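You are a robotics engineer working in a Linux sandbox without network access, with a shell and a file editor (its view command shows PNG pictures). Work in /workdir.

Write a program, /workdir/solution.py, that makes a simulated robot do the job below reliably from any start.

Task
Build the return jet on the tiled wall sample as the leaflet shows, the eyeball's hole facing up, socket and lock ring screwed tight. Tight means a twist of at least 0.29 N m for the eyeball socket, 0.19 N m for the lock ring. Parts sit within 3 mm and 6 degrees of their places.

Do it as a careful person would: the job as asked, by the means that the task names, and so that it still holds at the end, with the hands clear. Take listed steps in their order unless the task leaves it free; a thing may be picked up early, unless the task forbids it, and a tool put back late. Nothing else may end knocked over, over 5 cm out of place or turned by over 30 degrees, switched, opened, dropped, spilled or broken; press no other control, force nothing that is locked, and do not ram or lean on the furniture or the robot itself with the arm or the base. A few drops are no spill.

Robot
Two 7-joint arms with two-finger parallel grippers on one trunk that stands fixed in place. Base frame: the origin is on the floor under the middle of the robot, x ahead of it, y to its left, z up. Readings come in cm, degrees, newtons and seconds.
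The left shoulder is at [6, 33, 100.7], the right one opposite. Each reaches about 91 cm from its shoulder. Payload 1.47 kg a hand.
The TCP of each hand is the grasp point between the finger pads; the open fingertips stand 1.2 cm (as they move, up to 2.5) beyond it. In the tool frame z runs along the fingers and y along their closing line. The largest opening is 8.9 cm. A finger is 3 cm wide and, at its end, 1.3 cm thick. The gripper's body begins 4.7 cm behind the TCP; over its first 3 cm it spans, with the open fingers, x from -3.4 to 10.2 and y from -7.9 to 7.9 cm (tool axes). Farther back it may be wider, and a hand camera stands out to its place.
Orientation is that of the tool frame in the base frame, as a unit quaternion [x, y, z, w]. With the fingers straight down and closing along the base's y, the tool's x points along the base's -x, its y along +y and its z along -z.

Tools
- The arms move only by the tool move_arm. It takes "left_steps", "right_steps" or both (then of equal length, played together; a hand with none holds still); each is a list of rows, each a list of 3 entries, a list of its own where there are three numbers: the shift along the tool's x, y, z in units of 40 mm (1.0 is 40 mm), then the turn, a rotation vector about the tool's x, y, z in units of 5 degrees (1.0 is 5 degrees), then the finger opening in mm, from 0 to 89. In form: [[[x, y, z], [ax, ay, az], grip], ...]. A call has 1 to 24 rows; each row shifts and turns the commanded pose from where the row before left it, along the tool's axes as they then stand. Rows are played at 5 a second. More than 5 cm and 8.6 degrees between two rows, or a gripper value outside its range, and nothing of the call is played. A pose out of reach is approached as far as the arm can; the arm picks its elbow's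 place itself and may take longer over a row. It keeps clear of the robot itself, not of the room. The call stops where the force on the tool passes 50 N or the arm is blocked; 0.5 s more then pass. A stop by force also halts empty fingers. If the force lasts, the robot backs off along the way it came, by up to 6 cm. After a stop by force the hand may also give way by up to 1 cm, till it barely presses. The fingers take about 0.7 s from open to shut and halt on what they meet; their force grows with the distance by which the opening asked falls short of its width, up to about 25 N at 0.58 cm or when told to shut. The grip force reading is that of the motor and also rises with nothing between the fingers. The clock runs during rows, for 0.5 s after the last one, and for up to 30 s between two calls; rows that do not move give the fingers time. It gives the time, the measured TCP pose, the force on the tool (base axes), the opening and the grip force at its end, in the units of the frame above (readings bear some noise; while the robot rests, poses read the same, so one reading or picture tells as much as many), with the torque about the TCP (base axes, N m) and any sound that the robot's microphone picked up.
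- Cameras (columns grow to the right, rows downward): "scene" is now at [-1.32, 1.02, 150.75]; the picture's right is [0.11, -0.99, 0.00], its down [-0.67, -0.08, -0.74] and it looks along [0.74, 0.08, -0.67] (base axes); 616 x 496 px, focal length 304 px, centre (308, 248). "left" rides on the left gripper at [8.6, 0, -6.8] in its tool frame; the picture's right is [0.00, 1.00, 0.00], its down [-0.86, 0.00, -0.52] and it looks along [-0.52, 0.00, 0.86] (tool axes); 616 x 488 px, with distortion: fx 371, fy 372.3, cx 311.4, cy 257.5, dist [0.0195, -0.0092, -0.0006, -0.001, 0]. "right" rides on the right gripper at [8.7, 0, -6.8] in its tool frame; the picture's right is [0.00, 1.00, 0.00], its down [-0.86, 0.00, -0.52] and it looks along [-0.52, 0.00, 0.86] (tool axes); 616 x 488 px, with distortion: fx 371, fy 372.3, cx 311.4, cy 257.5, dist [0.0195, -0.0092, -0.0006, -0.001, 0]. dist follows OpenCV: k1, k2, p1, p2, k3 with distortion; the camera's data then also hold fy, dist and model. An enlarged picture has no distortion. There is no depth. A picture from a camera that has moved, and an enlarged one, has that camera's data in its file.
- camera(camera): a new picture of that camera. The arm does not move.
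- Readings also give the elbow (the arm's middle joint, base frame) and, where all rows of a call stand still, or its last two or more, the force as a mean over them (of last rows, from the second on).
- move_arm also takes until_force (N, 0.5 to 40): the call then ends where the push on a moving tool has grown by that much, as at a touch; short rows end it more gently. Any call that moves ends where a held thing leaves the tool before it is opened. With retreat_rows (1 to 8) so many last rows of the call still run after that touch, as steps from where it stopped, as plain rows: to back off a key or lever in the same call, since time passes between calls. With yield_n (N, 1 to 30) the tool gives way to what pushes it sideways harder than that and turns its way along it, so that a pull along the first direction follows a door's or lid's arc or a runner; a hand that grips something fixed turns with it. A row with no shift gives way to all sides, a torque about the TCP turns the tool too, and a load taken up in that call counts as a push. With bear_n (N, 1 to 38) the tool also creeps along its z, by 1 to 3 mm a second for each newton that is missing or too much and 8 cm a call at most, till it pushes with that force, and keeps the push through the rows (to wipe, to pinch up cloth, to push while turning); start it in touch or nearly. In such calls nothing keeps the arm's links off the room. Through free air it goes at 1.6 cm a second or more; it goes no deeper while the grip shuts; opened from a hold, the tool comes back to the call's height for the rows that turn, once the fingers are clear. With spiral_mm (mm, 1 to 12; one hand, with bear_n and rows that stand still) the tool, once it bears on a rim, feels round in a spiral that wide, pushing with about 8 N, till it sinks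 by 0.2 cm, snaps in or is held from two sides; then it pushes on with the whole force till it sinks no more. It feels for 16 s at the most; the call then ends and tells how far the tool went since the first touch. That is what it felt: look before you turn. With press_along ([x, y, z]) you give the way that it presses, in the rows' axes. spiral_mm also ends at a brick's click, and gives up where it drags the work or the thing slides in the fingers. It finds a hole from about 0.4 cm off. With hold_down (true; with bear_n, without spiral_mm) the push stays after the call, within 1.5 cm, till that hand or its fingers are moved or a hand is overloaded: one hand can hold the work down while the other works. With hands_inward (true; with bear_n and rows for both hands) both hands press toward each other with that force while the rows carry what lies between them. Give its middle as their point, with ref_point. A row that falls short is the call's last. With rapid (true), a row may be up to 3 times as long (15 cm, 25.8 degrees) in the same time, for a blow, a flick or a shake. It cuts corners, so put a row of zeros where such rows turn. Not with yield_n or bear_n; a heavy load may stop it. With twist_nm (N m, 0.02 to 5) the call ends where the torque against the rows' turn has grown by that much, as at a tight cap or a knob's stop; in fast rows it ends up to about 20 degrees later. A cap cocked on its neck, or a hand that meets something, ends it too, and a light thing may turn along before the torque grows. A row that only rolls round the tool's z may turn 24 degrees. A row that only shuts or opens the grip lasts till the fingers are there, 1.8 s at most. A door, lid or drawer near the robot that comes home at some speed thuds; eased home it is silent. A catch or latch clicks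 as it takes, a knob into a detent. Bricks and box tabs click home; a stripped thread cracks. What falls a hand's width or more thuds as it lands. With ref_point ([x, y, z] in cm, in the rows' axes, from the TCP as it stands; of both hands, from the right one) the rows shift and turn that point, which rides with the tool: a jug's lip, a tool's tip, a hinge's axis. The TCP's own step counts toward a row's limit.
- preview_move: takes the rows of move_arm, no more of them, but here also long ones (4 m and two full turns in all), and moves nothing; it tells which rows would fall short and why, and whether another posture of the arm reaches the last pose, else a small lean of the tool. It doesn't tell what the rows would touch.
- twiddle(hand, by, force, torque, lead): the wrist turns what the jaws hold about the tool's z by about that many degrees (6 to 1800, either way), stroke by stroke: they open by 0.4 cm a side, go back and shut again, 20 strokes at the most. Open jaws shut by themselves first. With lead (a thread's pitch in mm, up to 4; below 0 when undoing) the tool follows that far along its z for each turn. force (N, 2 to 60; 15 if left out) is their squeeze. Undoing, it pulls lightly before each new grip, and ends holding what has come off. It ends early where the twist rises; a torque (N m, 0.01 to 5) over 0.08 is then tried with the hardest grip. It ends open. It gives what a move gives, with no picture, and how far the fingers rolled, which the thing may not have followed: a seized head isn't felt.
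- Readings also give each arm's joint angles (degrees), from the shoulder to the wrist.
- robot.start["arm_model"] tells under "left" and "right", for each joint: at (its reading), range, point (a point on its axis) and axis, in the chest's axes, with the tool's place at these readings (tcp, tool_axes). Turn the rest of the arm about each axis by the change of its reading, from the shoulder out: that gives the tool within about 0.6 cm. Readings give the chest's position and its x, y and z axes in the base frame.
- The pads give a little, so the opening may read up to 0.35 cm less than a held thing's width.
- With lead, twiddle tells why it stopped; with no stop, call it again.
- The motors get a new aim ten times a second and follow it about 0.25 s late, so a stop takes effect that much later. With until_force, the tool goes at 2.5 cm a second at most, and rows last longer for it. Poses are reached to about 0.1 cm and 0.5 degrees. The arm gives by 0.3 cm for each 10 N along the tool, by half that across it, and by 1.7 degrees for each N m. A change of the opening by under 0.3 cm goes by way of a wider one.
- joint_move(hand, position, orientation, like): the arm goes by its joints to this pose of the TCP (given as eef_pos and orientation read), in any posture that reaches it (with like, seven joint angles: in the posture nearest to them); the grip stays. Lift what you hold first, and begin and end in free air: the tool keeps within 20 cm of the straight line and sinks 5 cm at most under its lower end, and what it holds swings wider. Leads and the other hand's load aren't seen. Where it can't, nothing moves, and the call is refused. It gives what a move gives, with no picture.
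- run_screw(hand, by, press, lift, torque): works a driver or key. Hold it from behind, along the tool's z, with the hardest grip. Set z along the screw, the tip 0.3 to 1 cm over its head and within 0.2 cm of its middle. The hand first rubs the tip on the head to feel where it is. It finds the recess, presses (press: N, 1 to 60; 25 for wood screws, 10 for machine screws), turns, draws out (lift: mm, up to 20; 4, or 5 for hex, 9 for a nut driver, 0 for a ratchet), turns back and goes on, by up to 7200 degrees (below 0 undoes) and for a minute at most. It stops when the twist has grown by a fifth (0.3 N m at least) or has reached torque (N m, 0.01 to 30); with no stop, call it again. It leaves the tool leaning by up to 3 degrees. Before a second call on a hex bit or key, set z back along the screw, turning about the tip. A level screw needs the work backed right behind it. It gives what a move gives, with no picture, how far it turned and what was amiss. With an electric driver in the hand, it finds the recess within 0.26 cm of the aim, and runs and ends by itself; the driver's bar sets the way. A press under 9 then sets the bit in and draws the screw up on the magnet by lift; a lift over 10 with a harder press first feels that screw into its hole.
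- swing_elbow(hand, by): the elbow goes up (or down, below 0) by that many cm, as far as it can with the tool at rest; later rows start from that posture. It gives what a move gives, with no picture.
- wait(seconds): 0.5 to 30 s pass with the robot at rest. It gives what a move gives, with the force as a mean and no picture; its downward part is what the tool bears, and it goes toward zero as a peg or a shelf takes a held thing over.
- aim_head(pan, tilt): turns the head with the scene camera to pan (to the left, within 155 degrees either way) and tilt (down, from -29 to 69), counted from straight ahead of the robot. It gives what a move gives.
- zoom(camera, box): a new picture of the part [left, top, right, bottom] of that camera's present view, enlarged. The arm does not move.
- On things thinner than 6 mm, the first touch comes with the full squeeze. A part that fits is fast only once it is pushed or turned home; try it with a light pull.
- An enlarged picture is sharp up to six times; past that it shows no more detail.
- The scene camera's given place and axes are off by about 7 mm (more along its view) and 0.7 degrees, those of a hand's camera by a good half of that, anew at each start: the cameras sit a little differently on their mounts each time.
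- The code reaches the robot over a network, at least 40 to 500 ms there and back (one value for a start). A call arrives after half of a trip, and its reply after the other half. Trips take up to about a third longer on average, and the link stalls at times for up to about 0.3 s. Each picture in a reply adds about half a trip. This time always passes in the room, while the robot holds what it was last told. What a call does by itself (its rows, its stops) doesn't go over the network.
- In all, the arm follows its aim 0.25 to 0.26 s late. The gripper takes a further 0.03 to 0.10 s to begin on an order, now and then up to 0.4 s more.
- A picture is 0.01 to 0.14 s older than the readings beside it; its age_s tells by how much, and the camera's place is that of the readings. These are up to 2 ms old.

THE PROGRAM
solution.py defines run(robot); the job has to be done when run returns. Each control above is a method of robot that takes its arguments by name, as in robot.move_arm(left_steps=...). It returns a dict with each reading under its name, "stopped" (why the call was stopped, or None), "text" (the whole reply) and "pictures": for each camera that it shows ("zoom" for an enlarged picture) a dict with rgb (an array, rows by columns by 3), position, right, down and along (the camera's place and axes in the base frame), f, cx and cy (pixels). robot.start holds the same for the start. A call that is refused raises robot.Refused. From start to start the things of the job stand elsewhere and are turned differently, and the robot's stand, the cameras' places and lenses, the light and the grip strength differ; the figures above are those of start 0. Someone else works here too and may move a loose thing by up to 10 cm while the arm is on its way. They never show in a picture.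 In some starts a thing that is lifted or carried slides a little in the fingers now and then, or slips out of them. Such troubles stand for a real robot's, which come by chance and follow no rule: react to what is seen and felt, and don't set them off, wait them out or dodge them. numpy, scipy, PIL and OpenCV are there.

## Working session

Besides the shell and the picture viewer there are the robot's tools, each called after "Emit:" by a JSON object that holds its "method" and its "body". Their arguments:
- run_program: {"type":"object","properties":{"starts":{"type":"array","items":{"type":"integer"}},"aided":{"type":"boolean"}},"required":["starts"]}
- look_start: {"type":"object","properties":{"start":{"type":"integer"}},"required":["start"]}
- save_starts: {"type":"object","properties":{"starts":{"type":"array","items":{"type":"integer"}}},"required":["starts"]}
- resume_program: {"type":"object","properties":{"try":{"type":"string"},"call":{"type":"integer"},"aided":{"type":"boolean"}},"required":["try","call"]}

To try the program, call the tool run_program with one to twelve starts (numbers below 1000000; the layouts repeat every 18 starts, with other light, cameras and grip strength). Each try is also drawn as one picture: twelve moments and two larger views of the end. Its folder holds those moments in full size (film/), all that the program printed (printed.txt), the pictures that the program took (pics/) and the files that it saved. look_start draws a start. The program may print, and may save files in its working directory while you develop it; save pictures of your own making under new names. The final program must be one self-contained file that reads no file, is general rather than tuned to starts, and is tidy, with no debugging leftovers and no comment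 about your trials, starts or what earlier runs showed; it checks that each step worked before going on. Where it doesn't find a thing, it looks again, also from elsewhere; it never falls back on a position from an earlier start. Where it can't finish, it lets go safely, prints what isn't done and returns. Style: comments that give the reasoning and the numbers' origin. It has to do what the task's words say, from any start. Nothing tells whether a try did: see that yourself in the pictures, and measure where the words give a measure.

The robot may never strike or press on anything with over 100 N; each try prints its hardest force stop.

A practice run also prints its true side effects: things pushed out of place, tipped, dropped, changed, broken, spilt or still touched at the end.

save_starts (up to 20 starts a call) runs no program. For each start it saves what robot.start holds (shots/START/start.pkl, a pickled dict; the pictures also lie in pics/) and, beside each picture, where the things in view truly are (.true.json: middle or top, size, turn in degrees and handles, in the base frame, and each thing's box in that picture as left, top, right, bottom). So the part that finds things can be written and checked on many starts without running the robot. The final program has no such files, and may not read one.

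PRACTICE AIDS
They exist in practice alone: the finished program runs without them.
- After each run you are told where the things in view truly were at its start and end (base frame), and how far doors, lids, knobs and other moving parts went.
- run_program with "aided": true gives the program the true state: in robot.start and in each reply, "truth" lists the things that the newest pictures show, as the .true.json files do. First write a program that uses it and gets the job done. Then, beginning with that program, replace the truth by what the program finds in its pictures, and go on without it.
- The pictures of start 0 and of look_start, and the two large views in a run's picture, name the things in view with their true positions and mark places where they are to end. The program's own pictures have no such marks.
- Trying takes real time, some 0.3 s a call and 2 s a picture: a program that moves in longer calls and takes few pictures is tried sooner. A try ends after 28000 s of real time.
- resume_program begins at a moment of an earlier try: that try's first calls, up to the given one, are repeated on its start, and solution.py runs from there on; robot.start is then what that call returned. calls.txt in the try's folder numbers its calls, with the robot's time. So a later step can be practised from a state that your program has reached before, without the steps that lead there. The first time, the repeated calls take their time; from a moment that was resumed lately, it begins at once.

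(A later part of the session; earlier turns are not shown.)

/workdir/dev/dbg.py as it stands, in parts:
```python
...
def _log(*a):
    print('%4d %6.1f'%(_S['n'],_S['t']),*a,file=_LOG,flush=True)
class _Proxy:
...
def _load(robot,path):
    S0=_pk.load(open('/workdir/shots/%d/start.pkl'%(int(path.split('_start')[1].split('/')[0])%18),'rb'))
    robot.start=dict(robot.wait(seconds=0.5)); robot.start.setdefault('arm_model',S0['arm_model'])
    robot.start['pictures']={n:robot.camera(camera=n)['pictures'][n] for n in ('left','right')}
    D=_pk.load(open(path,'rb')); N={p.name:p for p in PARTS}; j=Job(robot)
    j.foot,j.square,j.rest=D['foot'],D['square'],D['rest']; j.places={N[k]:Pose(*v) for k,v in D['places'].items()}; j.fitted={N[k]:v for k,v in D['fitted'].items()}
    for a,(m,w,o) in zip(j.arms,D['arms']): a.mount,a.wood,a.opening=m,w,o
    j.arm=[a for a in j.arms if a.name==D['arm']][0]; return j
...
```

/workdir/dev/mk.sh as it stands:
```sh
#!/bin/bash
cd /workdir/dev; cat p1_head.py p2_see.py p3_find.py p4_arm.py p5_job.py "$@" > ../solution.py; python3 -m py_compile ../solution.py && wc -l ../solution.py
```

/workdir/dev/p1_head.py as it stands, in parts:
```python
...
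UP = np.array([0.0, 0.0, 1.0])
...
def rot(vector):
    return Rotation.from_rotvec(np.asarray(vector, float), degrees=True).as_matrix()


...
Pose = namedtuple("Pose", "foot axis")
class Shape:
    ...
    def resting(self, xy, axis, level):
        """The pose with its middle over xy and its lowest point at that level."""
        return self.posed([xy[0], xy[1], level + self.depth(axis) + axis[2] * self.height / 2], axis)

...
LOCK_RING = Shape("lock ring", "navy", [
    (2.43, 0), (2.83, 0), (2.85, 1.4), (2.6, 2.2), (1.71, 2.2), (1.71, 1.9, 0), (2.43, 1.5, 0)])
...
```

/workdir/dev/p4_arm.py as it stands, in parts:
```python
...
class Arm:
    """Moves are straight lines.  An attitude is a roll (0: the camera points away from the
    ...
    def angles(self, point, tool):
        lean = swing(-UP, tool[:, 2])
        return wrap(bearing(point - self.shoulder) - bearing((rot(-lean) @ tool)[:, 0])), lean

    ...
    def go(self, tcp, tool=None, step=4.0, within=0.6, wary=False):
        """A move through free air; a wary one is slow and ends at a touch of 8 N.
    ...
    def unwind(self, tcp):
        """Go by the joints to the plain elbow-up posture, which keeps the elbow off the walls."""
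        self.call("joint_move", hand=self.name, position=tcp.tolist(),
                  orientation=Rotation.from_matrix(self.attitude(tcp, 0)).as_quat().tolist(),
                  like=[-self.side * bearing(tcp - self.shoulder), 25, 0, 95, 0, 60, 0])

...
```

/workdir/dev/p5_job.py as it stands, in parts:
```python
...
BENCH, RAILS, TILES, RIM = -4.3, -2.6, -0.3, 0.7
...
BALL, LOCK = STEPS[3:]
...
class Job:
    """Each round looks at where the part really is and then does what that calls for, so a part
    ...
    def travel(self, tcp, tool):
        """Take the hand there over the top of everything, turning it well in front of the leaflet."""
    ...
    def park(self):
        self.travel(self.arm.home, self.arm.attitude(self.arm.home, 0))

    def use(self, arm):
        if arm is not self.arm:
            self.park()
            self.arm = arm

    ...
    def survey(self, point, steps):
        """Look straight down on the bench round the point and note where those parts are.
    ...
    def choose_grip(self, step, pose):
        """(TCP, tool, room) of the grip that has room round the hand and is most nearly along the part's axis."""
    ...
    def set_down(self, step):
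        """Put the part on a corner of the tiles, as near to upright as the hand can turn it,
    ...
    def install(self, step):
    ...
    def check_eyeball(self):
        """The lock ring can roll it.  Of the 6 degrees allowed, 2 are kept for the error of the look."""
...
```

View /workdir/runs/037_start36/film.png

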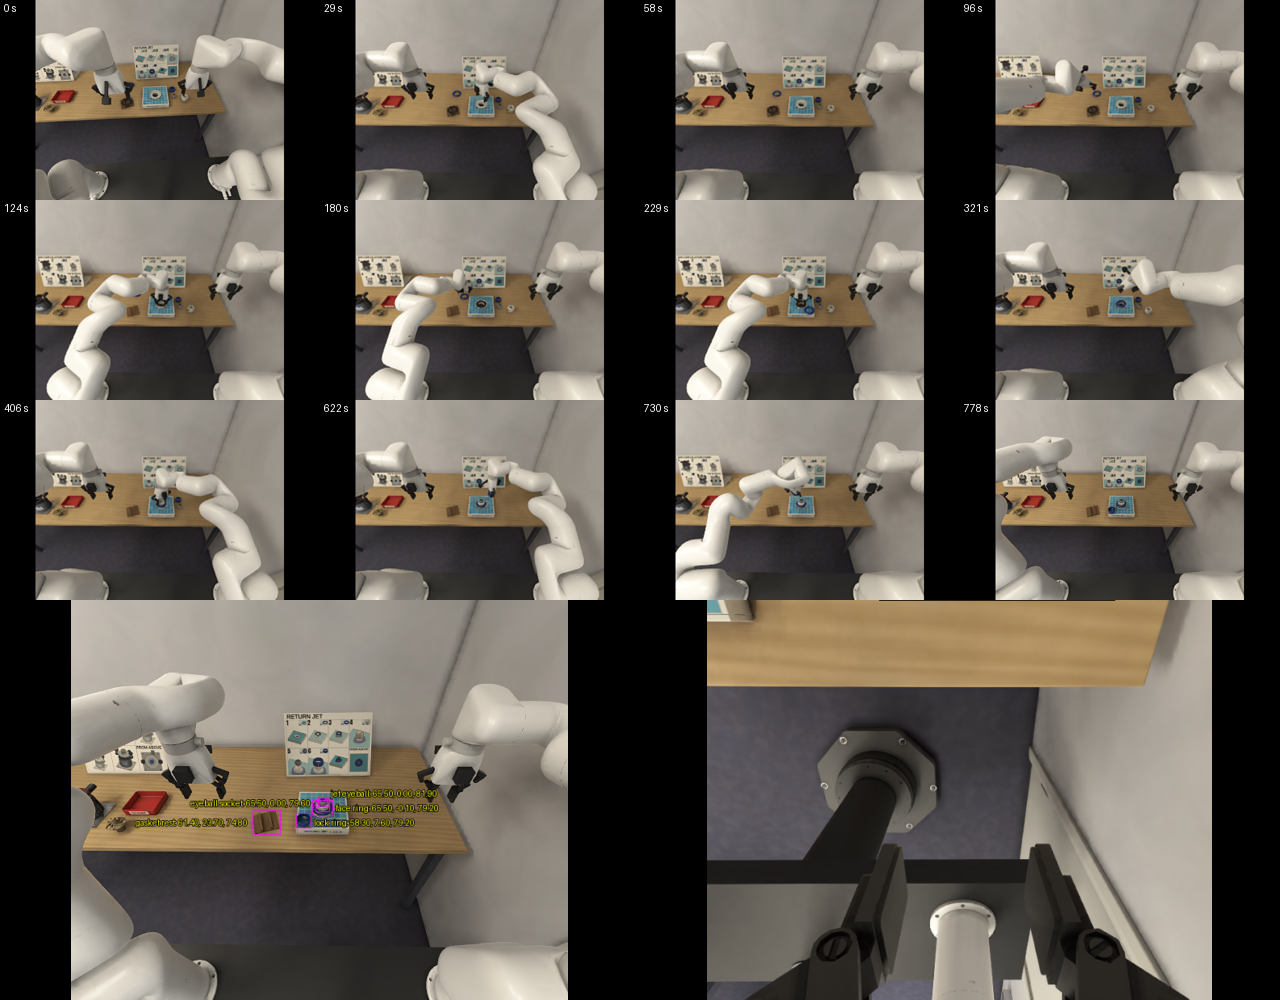

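```bash
cd /workdir/dev; cat > x8.py <<'EOF'
_go=Arm.go
def _g(self,tcp,tool=None,**k):
    try: _go(self,tcp,tool,**k)
    finally:
        t=self.tool if tool is None else tool; ro,le=self.angles(tcp,t)
        _log('        go',self.name[0],np.round(tcp,1),'roll %.0f'%ro,'lean',np.round(le),'miss %.1f'%np.linalg.norm(self.tcp-tcp),self.reply[self.name+'_joint angles'],self.reply[self.name+'_elbow'])
Arm.go=_g
def run(robot):
    P=_Proxy(robot); j=_load(P,'/workdir/runs/037_start36/state4.pkl'); j.places.pop(LOCK_RING)
    global ROUNDS
    ROUNDS=_R
    try: j.install(LOCK); j.check_eyeball(); j.park()
    except Lost as e: print(e)
_R=3
EOF
./mk.sh dbg.py x8.py
```

```text
1497 ../solution.py
```

Emit:
{"method": "resume_program", "body": {"try": "037_start36", "call": 299, "aided": true}}

```text
start 36: the program ran to its end; ended at 572 s after 14 calls; force stops 0; side effects: none; picture: runs/038_start36/film.png
truly, at the start (base frame, cm): rubber gasket middle [61.4, 23.7, 75.9], turned -72.0 degrees; face ring middle [82.7, 23.5, 74.5], turned -96.0 degrees; jet eyeball middle [66.1, -15.9, 75.4], turned -114.0 degrees; eyeball socket middle [62.7, -24.5, 76.2], turned -103.0 degrees; lock ring middle [74.3, -15.3, 75.1], turned -94.0 degrees; tiled wall sample middle [65.5, 0.0, 76.5], turned -90.0 degrees; gasket rest middle [61.4, 23.7, 74.8], turned -72.0 degrees
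truly, at the end (base frame, cm): rubber gasket middle [65.3, 0.0, 78.5], turned -92.0 degrees; face ring middle [56.3, -10.5, 77.5], turned 121.0 degrees; jet eyeball middle [66.1, -15.9, 75.4], turned -114.0 degrees; eyeball socket middle [61.6, -21.8, 76.2], turned -68.0 degrees; lock ring middle [74.3, -15.3, 75.1], turned -94.0 degrees; tiled wall sample middle [65.3, -0.2, 76.5], turned -89.0 degrees; gasket rest middle [61.4, 23.7, 74.8], turned -72.0 degrees
Looking again: a move stopped in row 22 (right hand): the arm was blocked (forearm on something outside).
Looking again: a move stopped in row 6 (right hand): the arm was blocked (forearm on something outside).
Looking again: a move stopped in row 5 (right hand): the arm was blocked (forearm on something outside).
the lock ring would not go in
```

```bash
cd /workdir/runs/038_start36; cut -c1-220 log.txt | head -30; wc -l calls.txt; sed -n '60,110p' calls.txt | tr '\n' ';'; echo; sed -n '60,110p' ../037_start36/calls.txt | tr '\n' ';'
```

```text
   3  546.3 === install lock ring
   3  546.3 approach lock ring right
   3  546.3 search lock ring right
   3  546.3 survey  right
   4  552.4     elbow move_arm [21.44, -53.98, 115.21] [-64.5, 64.1, 111.4, 114.4, -66.1, 80.9, 2.5]
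   4  552.4     stop move_arm stopped in row 22 (right hand): the arm was blocked (forearm on something outside); the commanded pose is now 
   4  552.4 !! TROUBLE a move stopped in row 22 (right hand): the arm was blocked (forearm on something outside)
   4  552.4         go r [ 54.6 -19.6 102.3] roll 0 lean [  9. -32.   0.] miss 1.2 [-64.5, 64.1, 111.4, 114.4, -66.1, 80.9, 2.5] [21.44, -53.98, 115.21]
   4  552.4 recover lock ring right
   5  553.6 find_fitting  right
   6  557.0         go r [65.6 -0.  96.3] roll 0 lean [ 10. -17.   0.] miss 0.2 [-20.3, 62.3, 85.3, 81.9, -72.5, 72.6, 33.2] [32.39, -37.18, 114.17]
   7  558.8         go r [65.6 -0.  96.3] roll 0 lean [ 10. -17.   0.] miss 0.1 [-20.4, 62.2, 85.3, 82.4, -72.5, 72.5, 33.6] [32.12, -37.3, 113.85]
   8  558.8       fit wall fitting n1 0.89 mid [65.33 -0.17 78.64] foot z 78.29 tilt 0.0 
   8  558.8 search lock ring right
   8  558.8 survey  right
   9  562.0     stop move_arm stopped in row 6 (right hand): the arm was blocked (forearm on something outside); the commanded pose is now t
   9  562.0 !! TROUBLE a move stopped in row 6 (right hand): the arm was blocked (forearm on something outside)
   9  562.0         go r [ 54.3 -19.5 102.3] roll 0 lean [  9. -32.   0.] miss 5.4 [-66.3, 56.9, 108.5, 123.0, -75.2, 63.5, 46.9] [19.85, -52.72, 118.08]
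   9  562.0 recover lock ring right
  10  563.5 find_fitting  right
  11  566.1         go r [65.3 -0.2 96.3] roll 0 lean [ 10. -17.   0.] miss 0.1 [-21.0, 60.4, 83.8, 83.6, -70.4, 70.9, 33.1] [32.0, -37.43, 114.97]
  12  567.9         go r [65.3 -0.2 96.3] roll 0 lean [ 10. -17.   0.] miss 0.1 [-20.9, 60.3, 83.7, 83.2, -70.3, 71.0, 32.8] [31.94, -37.2, 114.77]
  13  567.9       fit wall fitting n1 0.92 mid [65.35 -0.17 78.64] foot z 78.29 tilt 0.0 
  13  567.9 search lock ring right
  13  567.9 survey  right
  14  571.2     stop move_arm stopped in row 5 (right hand): the arm was blocked (forearm on something outside); the commanded pose is now t
  14  571.2 !! TROUBLE a move stopped in row 5 (right hand): the arm was blocked (forearm on something outside)
  14  571.2         go r [ 54.3 -14.6 102.3] roll 0 lean [ 12. -31.   0.] miss 2.0 [-67.7, 54.8, 109.3, 125.7, -74.6, 59.3, 47.7] [19.31, -52.42, 119.13]
313 calls.txt
60 107.1 s move_arm;61 109.6 s move_arm;62 109.9 s zoom;63 113.0 s move_arm;64 115.0 s move_arm;65 116.2 s move_arm;66 116.5 s zoom;67 118.6 s move_arm;68 119.5 s move_arm;69 120.4 s move_arm;70 121.4 s move_arm;71 121.7 s zoom;72 124.4 s move_arm;73 125.6 s move_arm;74 127.6 s move_arm;75 127.7 s zoom;76 129.8 s move_arm;77 131.1 s move_arm;78 132.1 s move_arm;79 133.2 s move_arm;80 136.5 s move_arm;81 138.3 s move_arm;82 140.2 s move_arm;83 142.3 s move_arm;84 146.2 s move_arm;85 148.5 s move_arm;86 150.2 s move_arm;87 150.6 s zoom;88 156.6 s move_arm;89 157.7 s move_arm;90 160.0 s move_arm;91 162.6 s move_arm;92 163.6 s move_arm;93 163.9 s zoom;94 167.6 s move_arm;95 169.2 s move_arm;96 169.5 s zoom;97 170.2 s zoom;98 173.0 s move_arm;99 174.6 s move_arm;100 176.6 s move_arm;101 176.9 s zoom;102 179.0 s move_arm;103 180.7 s move_arm;104 181.7 s move_arm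;105 183.7 s move_arm;106 185.4 s move_arm;107 188.6 s move_arm;108 188.8 s zoom;109 191.5 s move_arm;110 195.0 s move_arm;
60 110.6 s move_arm;61 113.1 s move_arm;62 113.3 s zoom;63 116.5 s move_arm;64 118.8 s move_arm;65 120.2 s move_arm;66 120.5 s zoom;67 122.5 s move_arm;68 123.5 s move_arm;69 124.5 s move_arm;70 125.5 s move_arm;71 125.8 s zoom;72 128.3 s move_arm;73 129.5 s move_arm;74 131.5 s move_arm;75 131.8 s zoom;76 133.9 s move_arm;77 135.2 s move_arm;78 136.2 s move_arm;79 137.2 s move_arm;80 140.3 s move_arm;81 142.3 s move_arm;82 144.2 s move_arm;83 146.3 s move_arm;84 149.4 s move_arm;85 151.2 s move_arm;86 153.0 s move_arm;87 153.4 s zoom;88 159.4 s move_arm;89 160.6 s move_arm;90 162.4 s move_arm;91 165.1 s move_arm;92 166.1 s move_arm;93 166.4 s zoom;94 169.3 s move_arm;95 170.3 s move_arm;96 170.6 s zoom;97 171.3 s zoom;98 174.3 s move_arm;99 175.8 s move_arm;100 177.6 s move_arm;101 177.9 s zoom;102 180.0 s move_arm;103 181.8 s move_arm;104 182.9 s move_arm;105 184.9 s move_arm;106 186.6 s move_arm;107 189.8 s move_arm;108 190.1 s zoom;109 192.8 s move_arm;110 196.2 s move_arm;
```

View /workdir/runs/038_start36/film.png

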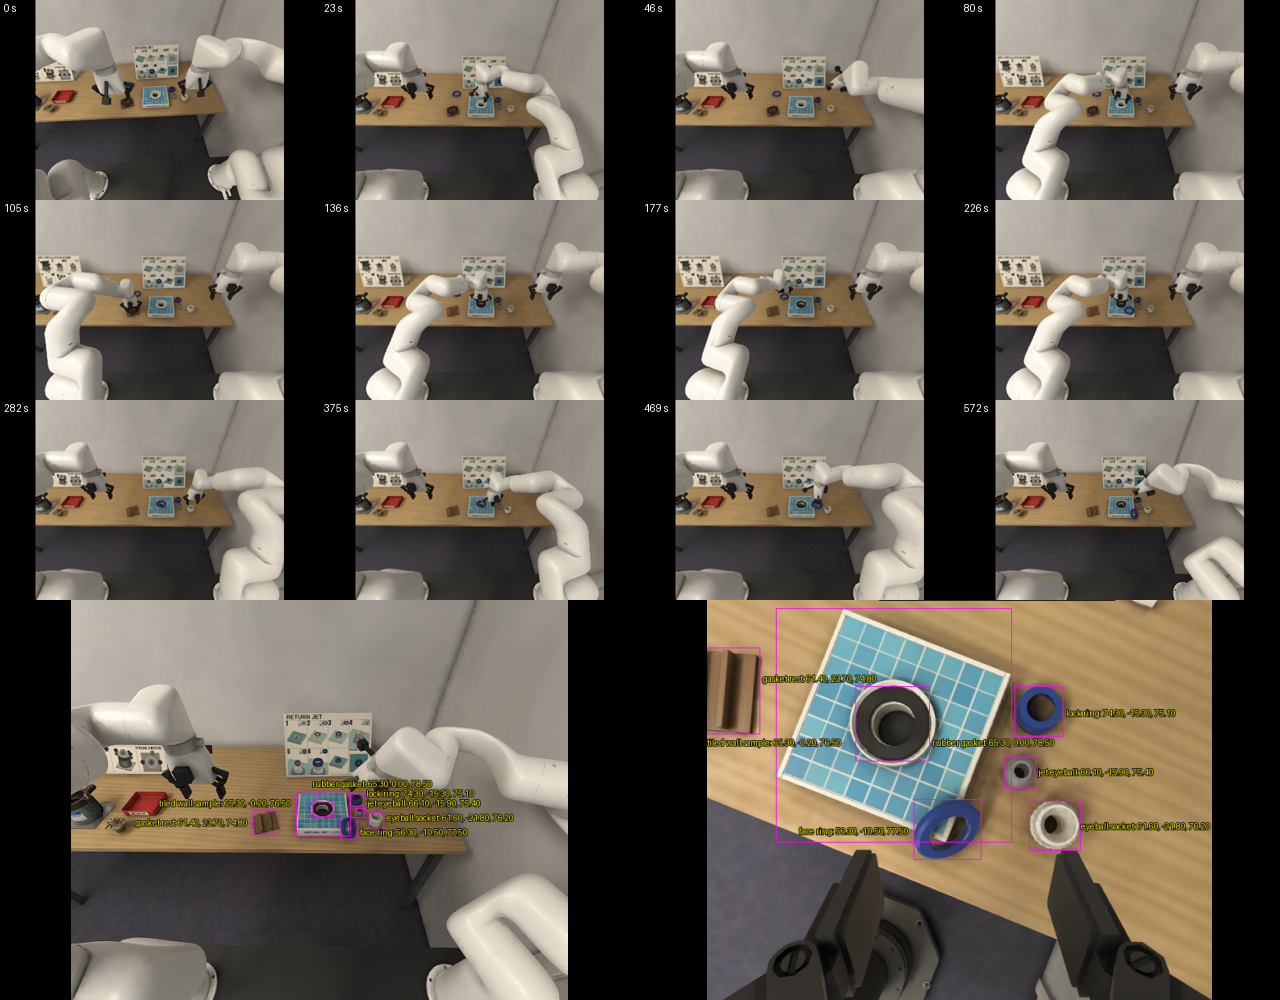

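```bash
cd /workdir/dev; cat > x9.py <<'EOF'
_go=Arm.go
def _g(self,tcp,tool=None,**k):
    try: _go(self,tcp,tool,**k)
    finally:
        t=self.tool if tool is None else tool; ro,le=self.angles(tcp,t)
        _log('        go',self.name[0],np.round(tcp,1),'roll %.0f'%ro,'lean',np.round(le),'miss %.1f'%np.linalg.norm(self.tcp-tcp),np.round(self.reply[self.name+'_joint angles']),np.round(self.reply[self.name+'_elbow']))
Arm.go=_g
def run(robot):
    P=_Proxy(robot); j=Job(P); j.foot=np.array([65.5,0,78.3+2]); j.square=0
    print(robot.start['arm_model']['left']['range'],robot.start['arm_model']['right']['range'])
    Job.see_held=lambda *a:None
    for arm in j.arms:
        arm.go(np.array([*arm.tcp[:2], max(arm.tcp[2], arm.home[2] + 2)])); arm.unwind(arm.home)
    for arm in j.arms:
      for xy,tilt in (((62.2,8.6),178),((68,17),178),((62,20),90),((60,8),120)):
        _log('=====',arm.name,xy,tilt)
        try:
            j.use(arm); arm.failed=[]
            ax=rot([0,tilt,0])@UP
            pose=LOCK_RING.resting((xy[0],xy[1]*arm.side),ax,j.foot[2]+(TILES if xy[1]<10 else BENCH+3))
            tcp,tool,room=j.choose_grip(LOCK,pose)
            j.travel(tcp+UP*4,tool); arm.go(tcp,tool)
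            j.held=Pose((pose.foot - arm.tcp) @ arm.tool, pose.axis @ arm.tool)
            arm.go(arm.tcp+UP*3)
            j.set_down(LOCK)
            _log('-- done'); j.places={}
            j.survey(j.foot+[0,15*arm.side,0],[])
        except Trouble as t: pass
        j.held=None; j.places={}
        try: j.park()
        except Trouble: pass
        arm.unwind(arm.home); _log('unwound',arm.reply[arm.name+'_joint angles'])
EOF
./mk.sh dbg.py x9.py
```

```text
1515 ../solution.py
```

Emit:
{"method": "run_program", "body": {"starts": [36], "aided": true}}

```text
start 36: the program ran to its end; ended at 330 s after 156 calls; force stops 0; side effects: none; picture: runs/039_start36/film.png
truly, at the start (base frame, cm): rubber gasket middle [61.4, 23.7, 75.9], turned -72.0 degrees; face ring middle [82.7, 23.5, 74.5], turned -96.0 degrees; jet eyeball middle [66.1, -15.9, 75.4], turned -114.0 degrees; eyeball socket middle [62.7, -24.5, 76.2], turned -103.0 degrees; lock ring middle [74.3, -15.3, 75.1], turned -94.0 degrees; tiled wall sample middle [65.5, 0.0, 76.5], turned -90.0 degrees; gasket rest middle [61.4, 23.7, 74.8], turned -72.0 degrees
truly, at the end (base frame, cm): rubber gasket middle [61.4, 23.7, 75.9], turned -72.0 degrees; face ring middle [82.7, 23.5, 74.5], turned -96.0 degrees; jet eyeball middle [66.1, -15.9, 75.4], turned -114.0 degrees; eyeball socket middle [62.7, -24.5, 76.2], turned -103.0 degrees; lock ring middle [74.3, -15.3, 75.1], turned -94.0 degrees; gasket rest middle [61.4, 23.7, 74.8], turned -72.0 degrees
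[[-175.0, 175.0], [-116.0, 118.0], [-175.0, 175.0], [-3.0, 181.0], [-175.0, 175.0], [-95.0, 178.0], [-175.0, 175.0]] [[-175.0, 175.0], [-116.0, 118.0], [-175.0, 175.0], [-3.0, 181.0], [-175.0, 175.0], [-95.0, 178.0], [-175.0, 175.0]]
```

```bash
cd /workdir/runs/039_start36; grep -v -E "elbow|letgo" log.txt | cut -c12-170 | sed 's/  */ /g'
```

```text
 go r [ 41.6 -20.2 107.7] roll -160 lean [ 0. -0. 0.] miss 0.2 [ 81. -31. -46. 117. -22. 86. -139.] [ 8. -45. 128.]
 go l [ 35.2 17.2 110.1] roll 152 lean [ 0. -0. 0.] miss 0.0 [ 52. -30. -17. 121. -8. 88. -142.] [ 1. 42. 129.]
 ===== right (62.2, 8.6) 178
 grip [61.07 -9.06 83.42] roll -1 lean 70.0 room 1.55
 go r [61.1 -9.1 97.3] roll -1 lean [ 28. -64. 0.] miss 0.2 [ 70. 26. -54. 139. -14. -48. 27.] [ 15. -20. 126.]
 go r [61.1 -9.1 87.4] roll -1 lean [ 28. -64. 0.] miss 0.2 [ 61. 47. -44. 134. -8. -63. 32.] [ 21. -14. 118.]
 go r [61.1 -9.1 83.4] roll -1 lean [ 28. -64. 0.] miss 0.2 [ 58. 53. -40. 132. -4. -66. 33.] [ 22. -13. 115.]
 go r [61.2 -9. 86.6] roll -0 lean [ 27. -64. 0.] miss 0.1 [ 61. 48. -44. 134. -7. -63. 33.] [ 21. -14. 117.]
 set_down lock ring right
 go r [57.7 -7. 86.6] roll 0 lean [ 27. -64. 0.] miss 0.2 [ 67. 47. -43. 139. -0. -64. 28.] [ 18. -13. 118.]
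 go r [57.8 -7.1 97.3] roll -0 lean [ 27. -65. 0.] miss 0.4 [ 78. 23. -55. 145. -5. -49. 18.] [ 13. -20. 126.]
 go r [58.8 -7.1 97.3] roll 120 lean [55. -3. 0.] miss 0.4 [-53. 44. 77. 113. 17. 36. 94.] [ 23. -46. 121.]
 go r [58.8 -7.1 85. ] roll 120 lean [55. -3. 0.] miss 0.2 [ 4. 29. 8. 111. 72. 52. 51.] [ 25. -31. 124.]
 -- done
 survey right
 go r [58.5 -6.9 94.7] roll 120 lean [55. -3. 0.] miss 0.3 [ 4. 18. 7. 110. 66. 58. 63.] [ 20. -31. 127.]
 go r [ 58.5 -15. 104.3] roll 0 lean [ 11. -31. 0.] miss 0.2 [ 8. -7. 10. 125. 3. 28. -2.] [ 8. -32. 131.]
 go r [ 58.5 -15. 104.3] roll 0 lean [ 11. -31. 0.] miss 0.0 [ 8. -7. 10. 125. 2. 29. -2.] [ 8. -32. 130.]
 go r [ 46. -33. 105.7] roll 0 lean [ 0. -0. 0.] miss 0.3 [ -1. -15. 0. 118. 0. 77. -0.] [ 3. -33. 130.]
 go r [ 46. -33. 105.7] roll 0 lean [ 0. -0. 0.] miss 0.1 [ -1. -15. 1. 118. 0. 78. 0.] [ 3. -33. 130.]
 unwound [-0.8, -15.1, 0.8, 117.8, 0.0, 77.6, 0.1]
 ===== right (68, 17) 178
 grip [ 66.87 -17.48 82.42] roll -11 lean 70.0 room 1.24
 go r [ 66.9 -17.5 97.3] roll -11 lean [ 29. -64. 0.] miss 0.5 [ 30. 11. -18. 120. 150. 24. -154.] [ 16. -29. 129.]
 go r [ 66.9 -17.5 86.4] roll -11 lean [ 29. -64. 0.] miss 0.5 [ 30. 25. -19. 123. 159. 40. -161.] [ 22. -26. 125.]
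 go r [ 66.9 -17.5 82.4] roll -11 lean [ 29. -64. 0.] miss 0.3 [ 30. 30. -19. 122. 161. 43. -162.] [ 23. -25. 124.]
 go r [ 67. -17.5 85.7] roll -11 lean [ 28. -64. 0.] miss 0.2 [ 30. 26. -19. 122. 159. 39. -161.] [ 22. -26. 125.]
 set_down lock ring right
 go r [65.8 -9.7 85.6] roll -10 lean [ 28. -64. 0.] miss 0.3 [ 52. 30. -32. 120. 170. 37. -165.] [ 19. -20. 124.]
 go r [57.6 -6.9 85.9] roll -10 lean [ 29. -64. 0.] miss 0.3 [ 100. 47. -68. 133. 176. 39. -144.] [ 7. -10. 119.]
 go r [57.6 -6.6 97.3] roll -10 lean [ 29. -64. 0.] miss 0.2 [ 114. 36. -87. 130. 159. 26. -138.] [ 4. -15. 124.]
 go r [58.7 -7.2 97.3] roll 120 lean [55. -3. 0.] miss 0.4 [ 58. 25. -57. 109. 81. 78. 61.] [ 18. -23. 126.]
 go r [58.7 -7.2 85. ] roll 120 lean [55. -3. 0.] miss 0.2 [ 51. 39. -50. 110. 93. 78. 48.] [ 22. -19. 121.]
 -- done
 survey right
 go r [58.6 -7. 94.6] roll 119 lean [55. -3. 0.] miss 0.4 [ 56. 28. -55. 110. 84. 77. 57.] [ 19. -22. 125.]
 go r [ 58.5 -15. 104.3] roll 0 lean [ 11. -31. 0.] miss 0.3 [ 75. -12. -54. 124. -18. 30. 13.] [ 9. -37. 130.]
 go r [ 58.5 -15. 104.3] roll 0 lean [ 11. -31. 0.] miss 0.1 [ 75. -11. -54. 124. -18. 30. 13.] [ 9. -37. 130.]
 go r [ 46. -33. 105.7] roll 0 lean [ 0. -0. 0.] miss 0.3 [ 62. -28. -49. 118. -21. 81. 19.] [ 4. -44. 128.]
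 go r [ 46. -33. 105.7] roll 0 lean [ 0. -0. 0.] miss 0.2 [ 37. -18. -32. 118. -10. 78. 9.] [ 4. -38. 130.]
 unwound [3.0, -15.4, -2.7, 118.2, -0.7, 77.2, 0.5]
 ===== right (62, 20) 90
 grip [ 61.6 -20. 83.61] roll 13 lean 0.0 room 4.27
 go r [ 61.6 -20. 89.3] roll 13 lean [ 0. -0. 0.] miss 0.1 [ 8. 23. 6. 99. -3. 58. 15.] [ 22. -30. 126.]
 go r [ 61.6 -20. 87.6] roll 13 lean [ 0. -0. 0.] miss 0.2 [ 8. 24. 6. 100. -3. 56. 15.] [ 22. -30. 125.]
 go r [ 61.6 -20. 83.6] roll 13 lean [ 0. -0. 0.] miss 0.3 [ 8. 28. 6. 102. -4. 50. 15.] [ 24. -30. 124.]
 go r [ 61.7 -20.2 86.7] roll 13 lean [ 0. -0. 0.] miss 0.1 [ 8. 25. 6. 101. -3. 54. 15.] [ 23. -30. 125.]
 set_down lock ring right
 go r [63.6 -9.7 86.7] roll 13 lean [ 0. -0. 0.] miss 0.5 [15. 36. 9. 85. -6. 60. 16.] [ 26. -27. 122.]
 go r [63.6 -9.6 87. ] roll 13 lean [-0. 0. 0.] miss 0.1 [15. 35. 9. 85. -6. 61. 16.] [ 26. -27. 122.]
 go r [58.6 -7. 87. ] roll 13 lean [ 0. 0. -0.] miss 0.2 [17. 28. 11. 96. -6. 56. 16.] [ 23. -27. 124.]
 go r [58.7 -7.2 97.3] roll 12 lean [ 0. 0. -0.] miss 0.2 [17. 24. 12. 85. -5. 72. 16.] [ 21. -27. 126.]
 go r [57.6 -7.2 97.3] roll 15 lean [ 14. -69. 0.] miss 0.4 [ 24. 1. 5. 132. -142. 28. 151.] [ 11. -30. 130.]
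 go r [57.6 -7.2 84.9] roll 15 lean [ 14. -69. 0.] miss 0.3 [ 25. 18. 8. 133. -150. 45. 163.] [ 19. -26. 127.]
 -- done
 survey right
 go r [57.5 -7.3 97.3] roll 15 lean [ 13. -69. 0.] miss 0.4 [ 22. 1. 8. 132. -140. 28. 150.] [ 11. -30. 130.]
 go r [ 58.5 -15. 104.3] roll 0 lean [ 11. -31. 0.] miss 0.4 [ 31. -6. -12. 125. -2. 28. 2.] [ 8. -33. 130.]
 go r [ 58.5 -15. 104.3] roll 0 lean [ 11. -31. 0.] miss 0.1 [ 31. -7. -12. 126. -3. 28. 2.] [ 8. -33. 130.]
 go r [ 46. -33. 105.7] roll 0 lean [ 0. -0. 0.] miss 0.3 [ 25. -16. -21. 117. -6. 78. 6.] [ 4. -36. 130.]
 go r [ 46. -33. 105.7] roll 0 lean [ 0. -0. 0.] miss 0.1 [ 25. -16. -22. 118. -6. 78. 6.] [ 4. -36. 130.]
 unwound [2.9, -15.5, -2.5, 118.0, -0.7, 77.4, 0.6]
 ===== right (60, 8) 120
 grip [59.34 -8.06 84.99] roll -154 lean 20.0 room 1.90
 go r [59.3 -8.1 89.3] roll -154 lean [ 2. 20. -0.] miss 0.1 [ 11. 45. 18. 64. -2. 89. -154.] [ 29. -27. 118.]
 go r [59.3 -8.1 89. ] roll -154 lean [ 2. 20. -0.] miss 0.1 [ 11. 45. 17. 65. -2. 89. -153.] [ 29. -27. 118.]
 go r [59.3 -8.1 85. ] roll -154 lean [ 2. 20. -0.] miss 0.1 [ 10. 46. 17. 69. -2. 83. -154.] [ 30. -27. 117.]
 go r [59.4 -8. 88. ] roll -154 lean [ 2. 20. -0.] miss 0.2 [ 10. 45. 18. 67. -2. 86. -154.] [ 30. -27. 118.]
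 set_down lock ring right
 go r [58.1 -6.7 87.9] roll -154 lean [ 2. 20. -0.] miss 0.1 [ 11. 44. 19. 69. -2. 85. -153.] [ 29. -27. 119.]
 go r [58.1 -6.7 94.7] roll -154 lean [ 2. 20. -0.] miss 0.1 [ 12. 42. 20. 61. -2. 95. -152.] [ 28. -27. 119.]
 go r [58.1 -6.6 94.7] roll -150 lean [ -3. -55. 0.] miss 0.1 [ 25. 7. 7. 126. -94. 29. -64.] [ 14. -29. 129.]
 go r [58.1 -6.6 85.3] roll -150 lean [ -3. -55. 0.] miss 0.3 [ 26. 20. 7. 124. -112. 33. -44.] [ 19. -26. 127.]
 -- done
 survey right
 go r [58.2 -6.8 94.7] roll -150 lean [ -3. -55. 0.] miss 0.2 [ 25. 7. 7. 126. -94. 28. -64.] [ 14. -29. 129.]
 go r [ 58.5 -15. 104.3] roll 0 lean [ 11. -31. 0.] miss 0.1 [ 19. -7. 0. 126. 0. 28. -0.] [ 8. -32. 130.]
 go r [ 58.5 -15. 104.3] roll 0 lean [ 11. -31. 0.] miss 0.1 [ 19. -6. 0. 125. -0. 28. 0.] [ 8. -33. 130.]
 go r [ 46. -33. 105.7] roll 0 lean [ 0. -0. 0.] miss 0.3 [ 9. -15. -8. 117. -2. 78. 2.] [ 3. -34. 130.]
 go r [ 46. -33. 105.7] roll 0 lean [ 0. -0. 0.] miss 0.2 [ 9. -16. -8. 119. -2. 77. 2.] [ 3. -34. 130.]
 unwound [1.4, -15.5, -1.4, 118.3, -0.2, 77.1, 0.3]
 ===== left (62.2, 8.6) 178
 go r [ 46. -33. 105.7] roll 0 lean [ 0. -0. 0.] miss 0.1 [ 2. -15. -1. 118. -1. 78. 1.] [ 3. -33. 131.]
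 grip [61.07 9.06 83.42] roll 1 lean 70.0 room 1.55
 go l [61.1 9.1 97.3] roll 1 lean [-28. -64. 0.] miss 0.2 [ 152. -32. -117. 138. 20. -52. -39.] [ 24. 37. 124.]
 go l [61.1 9.1 87.4] roll 1 lean [-28. -64. 0.] miss 0.2 [ 160. -52. -127. 134. 10. -64. -44.] [ 31. 38. 116.]
 go l [61.1 9.1 83.4] roll 1 lean [-28. -64. 0.] miss 0.4 [ 163. -58. -132. 132. 6. -68. -43.] [ 33. 37. 113.]
 go l [60.8 9.1 86.7] roll 0 lean [-27. -64. 0.] miss 0.3 [ 160. -53. -128. 134. 9. -65. -43.] [ 31. 38. 115.]
 set_down lock ring left
 go l [57.4 7.1 86.5] roll 0 lean [-27. -64. 0.] miss 0.2 [ 165. -53. -128. 138. 13. -71. -46.] [ 32. 36. 116.]
 go l [57.4 7.1 97.3] roll 0 lean [-27. -64. 0.] miss 0.2 [ 154. -31. -113. 142. 27. -56. -43.] [ 23. 36. 125.]
 go l [59. 7.4 97.3] roll -104 lean [-54. 11. 0.] miss 0.2 [ 147. -33. -129. 99. 34. 61. 74.] [ 24. 40. 123.]
 go l [59. 7.4 85.2] roll -104 lean [-54. 11. 0.] miss 0.2 [ 152. -45. -134. 102. 32. 51. 66.] [ 28. 41. 119.]
 -- done
 survey left
 go l [59.2 7.6 94.7] roll -104 lean [-54. 11. 0.] miss 0.2 [ 149. -36. -131. 98. 33. 60. 73.] [ 25. 40. 122.]
 go l [ 58.5 15. 104.3] roll 0 lean [-11. -31. 0.] miss 0.3 [ 137. 14. -120. 125. 24. 30. -17.] [ 6. 27. 130.]
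 go l [ 58.5 15. 104.3] roll 0 lean [-11. -31. 0.] miss 0.1 [ 136. 13. -119. 124. 23. 31. -16.] [ 6. 27. 130.]
 go l [ 46. 33. 105.7] roll 0 lean [ 0. -0. 0.] miss 0.2 [ 129. 22. -138. 117. 15. 80. -13.] [ 4. 25. 129.]
 go l [ 46. 33. 105.7] roll 0 lean [ 0. -0. 0.] miss 0.1 [ 129. 22. -137. 118. 15. 80. -13.] [ 4. 25. 129.]
 unwound [1.1, -15.2, -1.0, 117.9, -0.2, 77.5, 0.3]
 ===== left (68, 17) 178
 grip [66.87 17.48 82.42] roll 11 lean 70.0 room 1.23
 go l [66.9 17.5 97.3] roll 11 lean [-29. -64. 0.] miss 0.2 [ 33. 11. -20. 120. 150. 24. -154.] [ 16. 29. 128.]
 go l [66.9 17.5 86.4] roll 11 lean [-29. -64. 0.] miss 0.1 [ 32. 25. -21. 123. 159. 39. -160.] [ 21. 26. 125.]
 go l [66.9 17.5 82.4] roll 11 lean [-29. -64. 0.] miss 0.2 [ 32. 30. -21. 122. 160. 45. -160.] [ 23. 25. 123.]
 go l [67. 17.6 85.5] roll 11 lean [-29. -64. 0.] miss 0.2 [ 32. 26. -21. 123. 159. 41. -159.] [ 22. 25. 125.]
 set_down lock ring left
 go l [65.8 9.8 85.3] roll 11 lean [-29. -64. 0.] miss 0.1 [ 51. 30. -31. 120. 170. 37. -166.] [ 20. 20. 124.]
 go l [57.6 6.9 85.7] roll 10 lean [-29. -64. 0.] miss 0.2 [ 101. 49. -69. 133. 176. 40. -142.] [ 6. 9. 118.]
 go l [57.5 6.8 97.3] roll 10 lean [-28. -64. 0.] miss 0.3 [ 114. 35. -87. 131. 160. 26. -140.] [ 4. 15. 124.]
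 go l [58.6 7. 97.3] roll -120 lean [-55. -3. 0.] miss 0.2 [ 59. 26. -58. 109. 82. 77. 61.] [ 17. 22. 126.]
 go l [58.6 7. 85.1] roll -120 lean [-55. -3. 0.] miss 0.2 [ 51. 39. -49. 110. 93. 77. 48.] [ 22. 19. 121.]
 -- done
 survey left
 go l [58.5 7.1 94.7] roll -120 lean [-55. -3. 0.] miss 0.3 [ 58. 28. -56. 110. 84. 77. 58.] [ 18. 21. 125.]
 go l [ 58.5 15. 104.3] roll 0 lean [-11. -31. 0.] miss 0.3 [ 76. -12. -55. 124. -18. 30. 13.] [ 10. 37. 130.]
 go l [ 58.5 15. 104.3] roll 0 lean [-11. -31. 0.] miss 0.1 [ 76. -11. -55. 125. -18. 30. 12.] [ 10. 37. 130.]
 go l [ 46. 33. 105.7] roll 0 lean [ 0. -0. 0.] miss 0.5 [ 62. -28. -49. 118. -21. 81. 19.] [ 5. 44. 128.]
 go l [ 46. 33. 105.7] roll 0 lean [ 0. -0. 0.] miss 0.2 [ 37. -18. -31. 117. -10. 78. 9.] [ 4. 38. 130.]
 unwound [2.6, -15.4, -2.2, 118.0, -0.5, 77.4, 0.7]
 ===== left (62, 20) 90
 grip [61.6 20. 83.61] roll -13 lean 0.0 room 4.27
 go l [61.6 20. 89.3] roll -13 lean [ 0. -0. 0.] miss 0.3 [10. 24. 4. 98. -2. 58. 14.] [ 22. 30. 125.]
 go l [61.6 20. 87.6] roll -13 lean [ 0. -0. 0.] miss 0.1 [ 10. 24. 4. 100. -2. 56. 14.] [ 22. 30. 125.]
 go l [61.6 20. 83.6] roll -13 lean [ 0. -0. 0.] miss 0.1 [ 9. 28. 5. 102. -3. 50. 16.] [ 24. 30. 124.]
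 go l [61.5 20. 86.6] roll -14 lean [ 0. -0. 0.] miss 0.2 [ 9. 25. 5. 101. -3. 54. 16.] [ 23. 30. 125.]
 set_down lock ring left
 go l [63.4 9.4 86.8] roll -14 lean [ 0. -0. 0.] miss 0.4 [16. 35. 8. 86. -6. 60. 17.] [ 26. 26. 122.]
 go l [63.4 9.4 86.9] roll -14 lean [ 0. 0. -0.] miss 0.1 [16. 35. 8. 85. -6. 61. 17.] [ 26. 27. 122.]
 go l [58.3 6.8 86.9] roll -14 lean [ 0. 0. -0.] miss 0.1 [18. 28. 10. 96. -6. 56. 18.] [ 23. 27. 124.]
 go l [58.3 6.7 97.3] roll -14 lean [ 0. -0. 0.] miss 0.2 [18. 22. 11. 87. -4. 71. 16.] [ 21. 27. 126.]
 go l [57.5 7. 97.3] roll -15 lean [-14. -69. 0.] miss 0.1 [ 26. 2. 4. 131. -141. 28. 150.] [ 12. 30. 129.]
 go l [57.5 7. 84.6] roll -15 lean [-14. -69. 0.] miss 0.3 [ 26. 19. 6. 133. -150. 46. 163.] [ 19. 26. 126.]
 -- done
 survey left
 go l [57.2 6.9 97.3] roll -16 lean [-13. -69. 0.] miss 0.4 [ 23. 1. 7. 132. -139. 28. 149.] [ 11. 30. 130.]
 go l [ 58.5 15. 104.3] roll 0 lean [-11. -31. 0.] miss 0.3 [ 33. -7. -13. 125. -3. 28. 2.] [ 8. 33. 131.]
 go l [ 58.5 15. 104.3] roll 0 lean [-11. -31. 0.] miss 0.1 [ 32. -6. -13. 125. -4. 29. 3.] [ 8. 33. 131.]
 go l [ 46. 33. 105.7] roll 0 lean [ 0. -0. 0.] miss 0.2 [ 28. -17. -24. 117. -7. 78. 6.] [ 4. 37. 130.]
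 go l [ 46. 33. 105.7] roll 0 lean [ 0. -0. 0.] miss 0.0 [ 28. -17. -24. 118. -7. 78. 6.] [ 4. 37. 130.]
 unwound [2.1, -15.3, -1.8, 118.0, -0.4, 77.4, 0.3]
 ===== left (60, 8) 120
 grip [59.34 8.07 84.99] roll 154 lean 20.0 room 1.90
 go l [59.3 8.1 89.3] roll 154 lean [-2. 20. 0.] miss 0.2 [ 11. 46. 18. 64. -3. 90. -153.] [ 30. 27. 118.]
 go l [59.3 8.1 89. ] roll 154 lean [-2. 20. 0.] miss 0.3 [ 10. 45. 18. 66. -2. 88. -153.] [ 29. 27. 118.]
 go l [59.3 8.1 85. ] roll 154 lean [-2. 20. 0.] miss 0.3 [ 10. 47. 18. 68. -3. 84. -154.] [ 30. 27. 117.]
 go l [59.5 8.1 88.2] roll 154 lean [-2. 20. 0.] miss 0.2 [ 10. 45. 19. 66. -3. 87. -154.] [ 30. 27. 118.]
 set_down lock ring left
 go l [58.3 6.8 88.1] roll 154 lean [-2. 20. 0.] miss 0.1 [ 10. 44. 20. 68. -2. 86. -153.] [ 29. 27. 118.]
 go l [58.3 6.8 94.7] roll 154 lean [-3. 20. 0.] miss 0.2 [ 11. 43. 20. 59. -2. 96. -152.] [ 29. 27. 119.]
 go l [57.9 6.7 94.7] roll 150 lean [ 3. -55. 0.] miss 0.3 [ 24. 7. 8. 126. -96. 29. -62.] [ 14. 29. 129.]
 go l [57.9 6.7 85.4] roll 150 lean [ 3. -55. 0.] miss 0.2 [ 25. 19. 8. 124. -111. 33. -44.] [ 19. 26. 127.]
 -- done
 survey left
 go l [57.7 6.9 94.7] roll 149 lean [ 3. -55. 0.] miss 0.3 [ 24. 7. 8. 126. -94. 29. -64.] [ 14. 29. 129.]
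 go l [ 58.5 15. 104.3] roll 0 lean [-11. -31. 0.] miss 0.3 [ 18. -6. 1. 125. -0. 29. 1.] [ 8. 32. 131.]
 go l [ 58.5 15. 104.3] roll 0 lean [-11. -31. 0.] miss 0.1 [ 18. -6. 1. 125. -0. 29. 0.] [ 8. 32. 130.]
 go l [ 46. 33. 105.7] roll 0 lean [ 0. -0. 0.] miss 0.2 [ 8. -16. -7. 118. -2. 78. 2.] [ 3. 35. 130.]
 go l [ 46. 33. 105.7] roll 0 lean [ 0. -0. 0.] miss 0.2 [ 8. -15. -7. 118. -2. 77. 2.] [ 3. 34. 130.]
 unwound [0.5, -15.3, -0.2, 118.0, -0.3, 77.3, 0.3]
```

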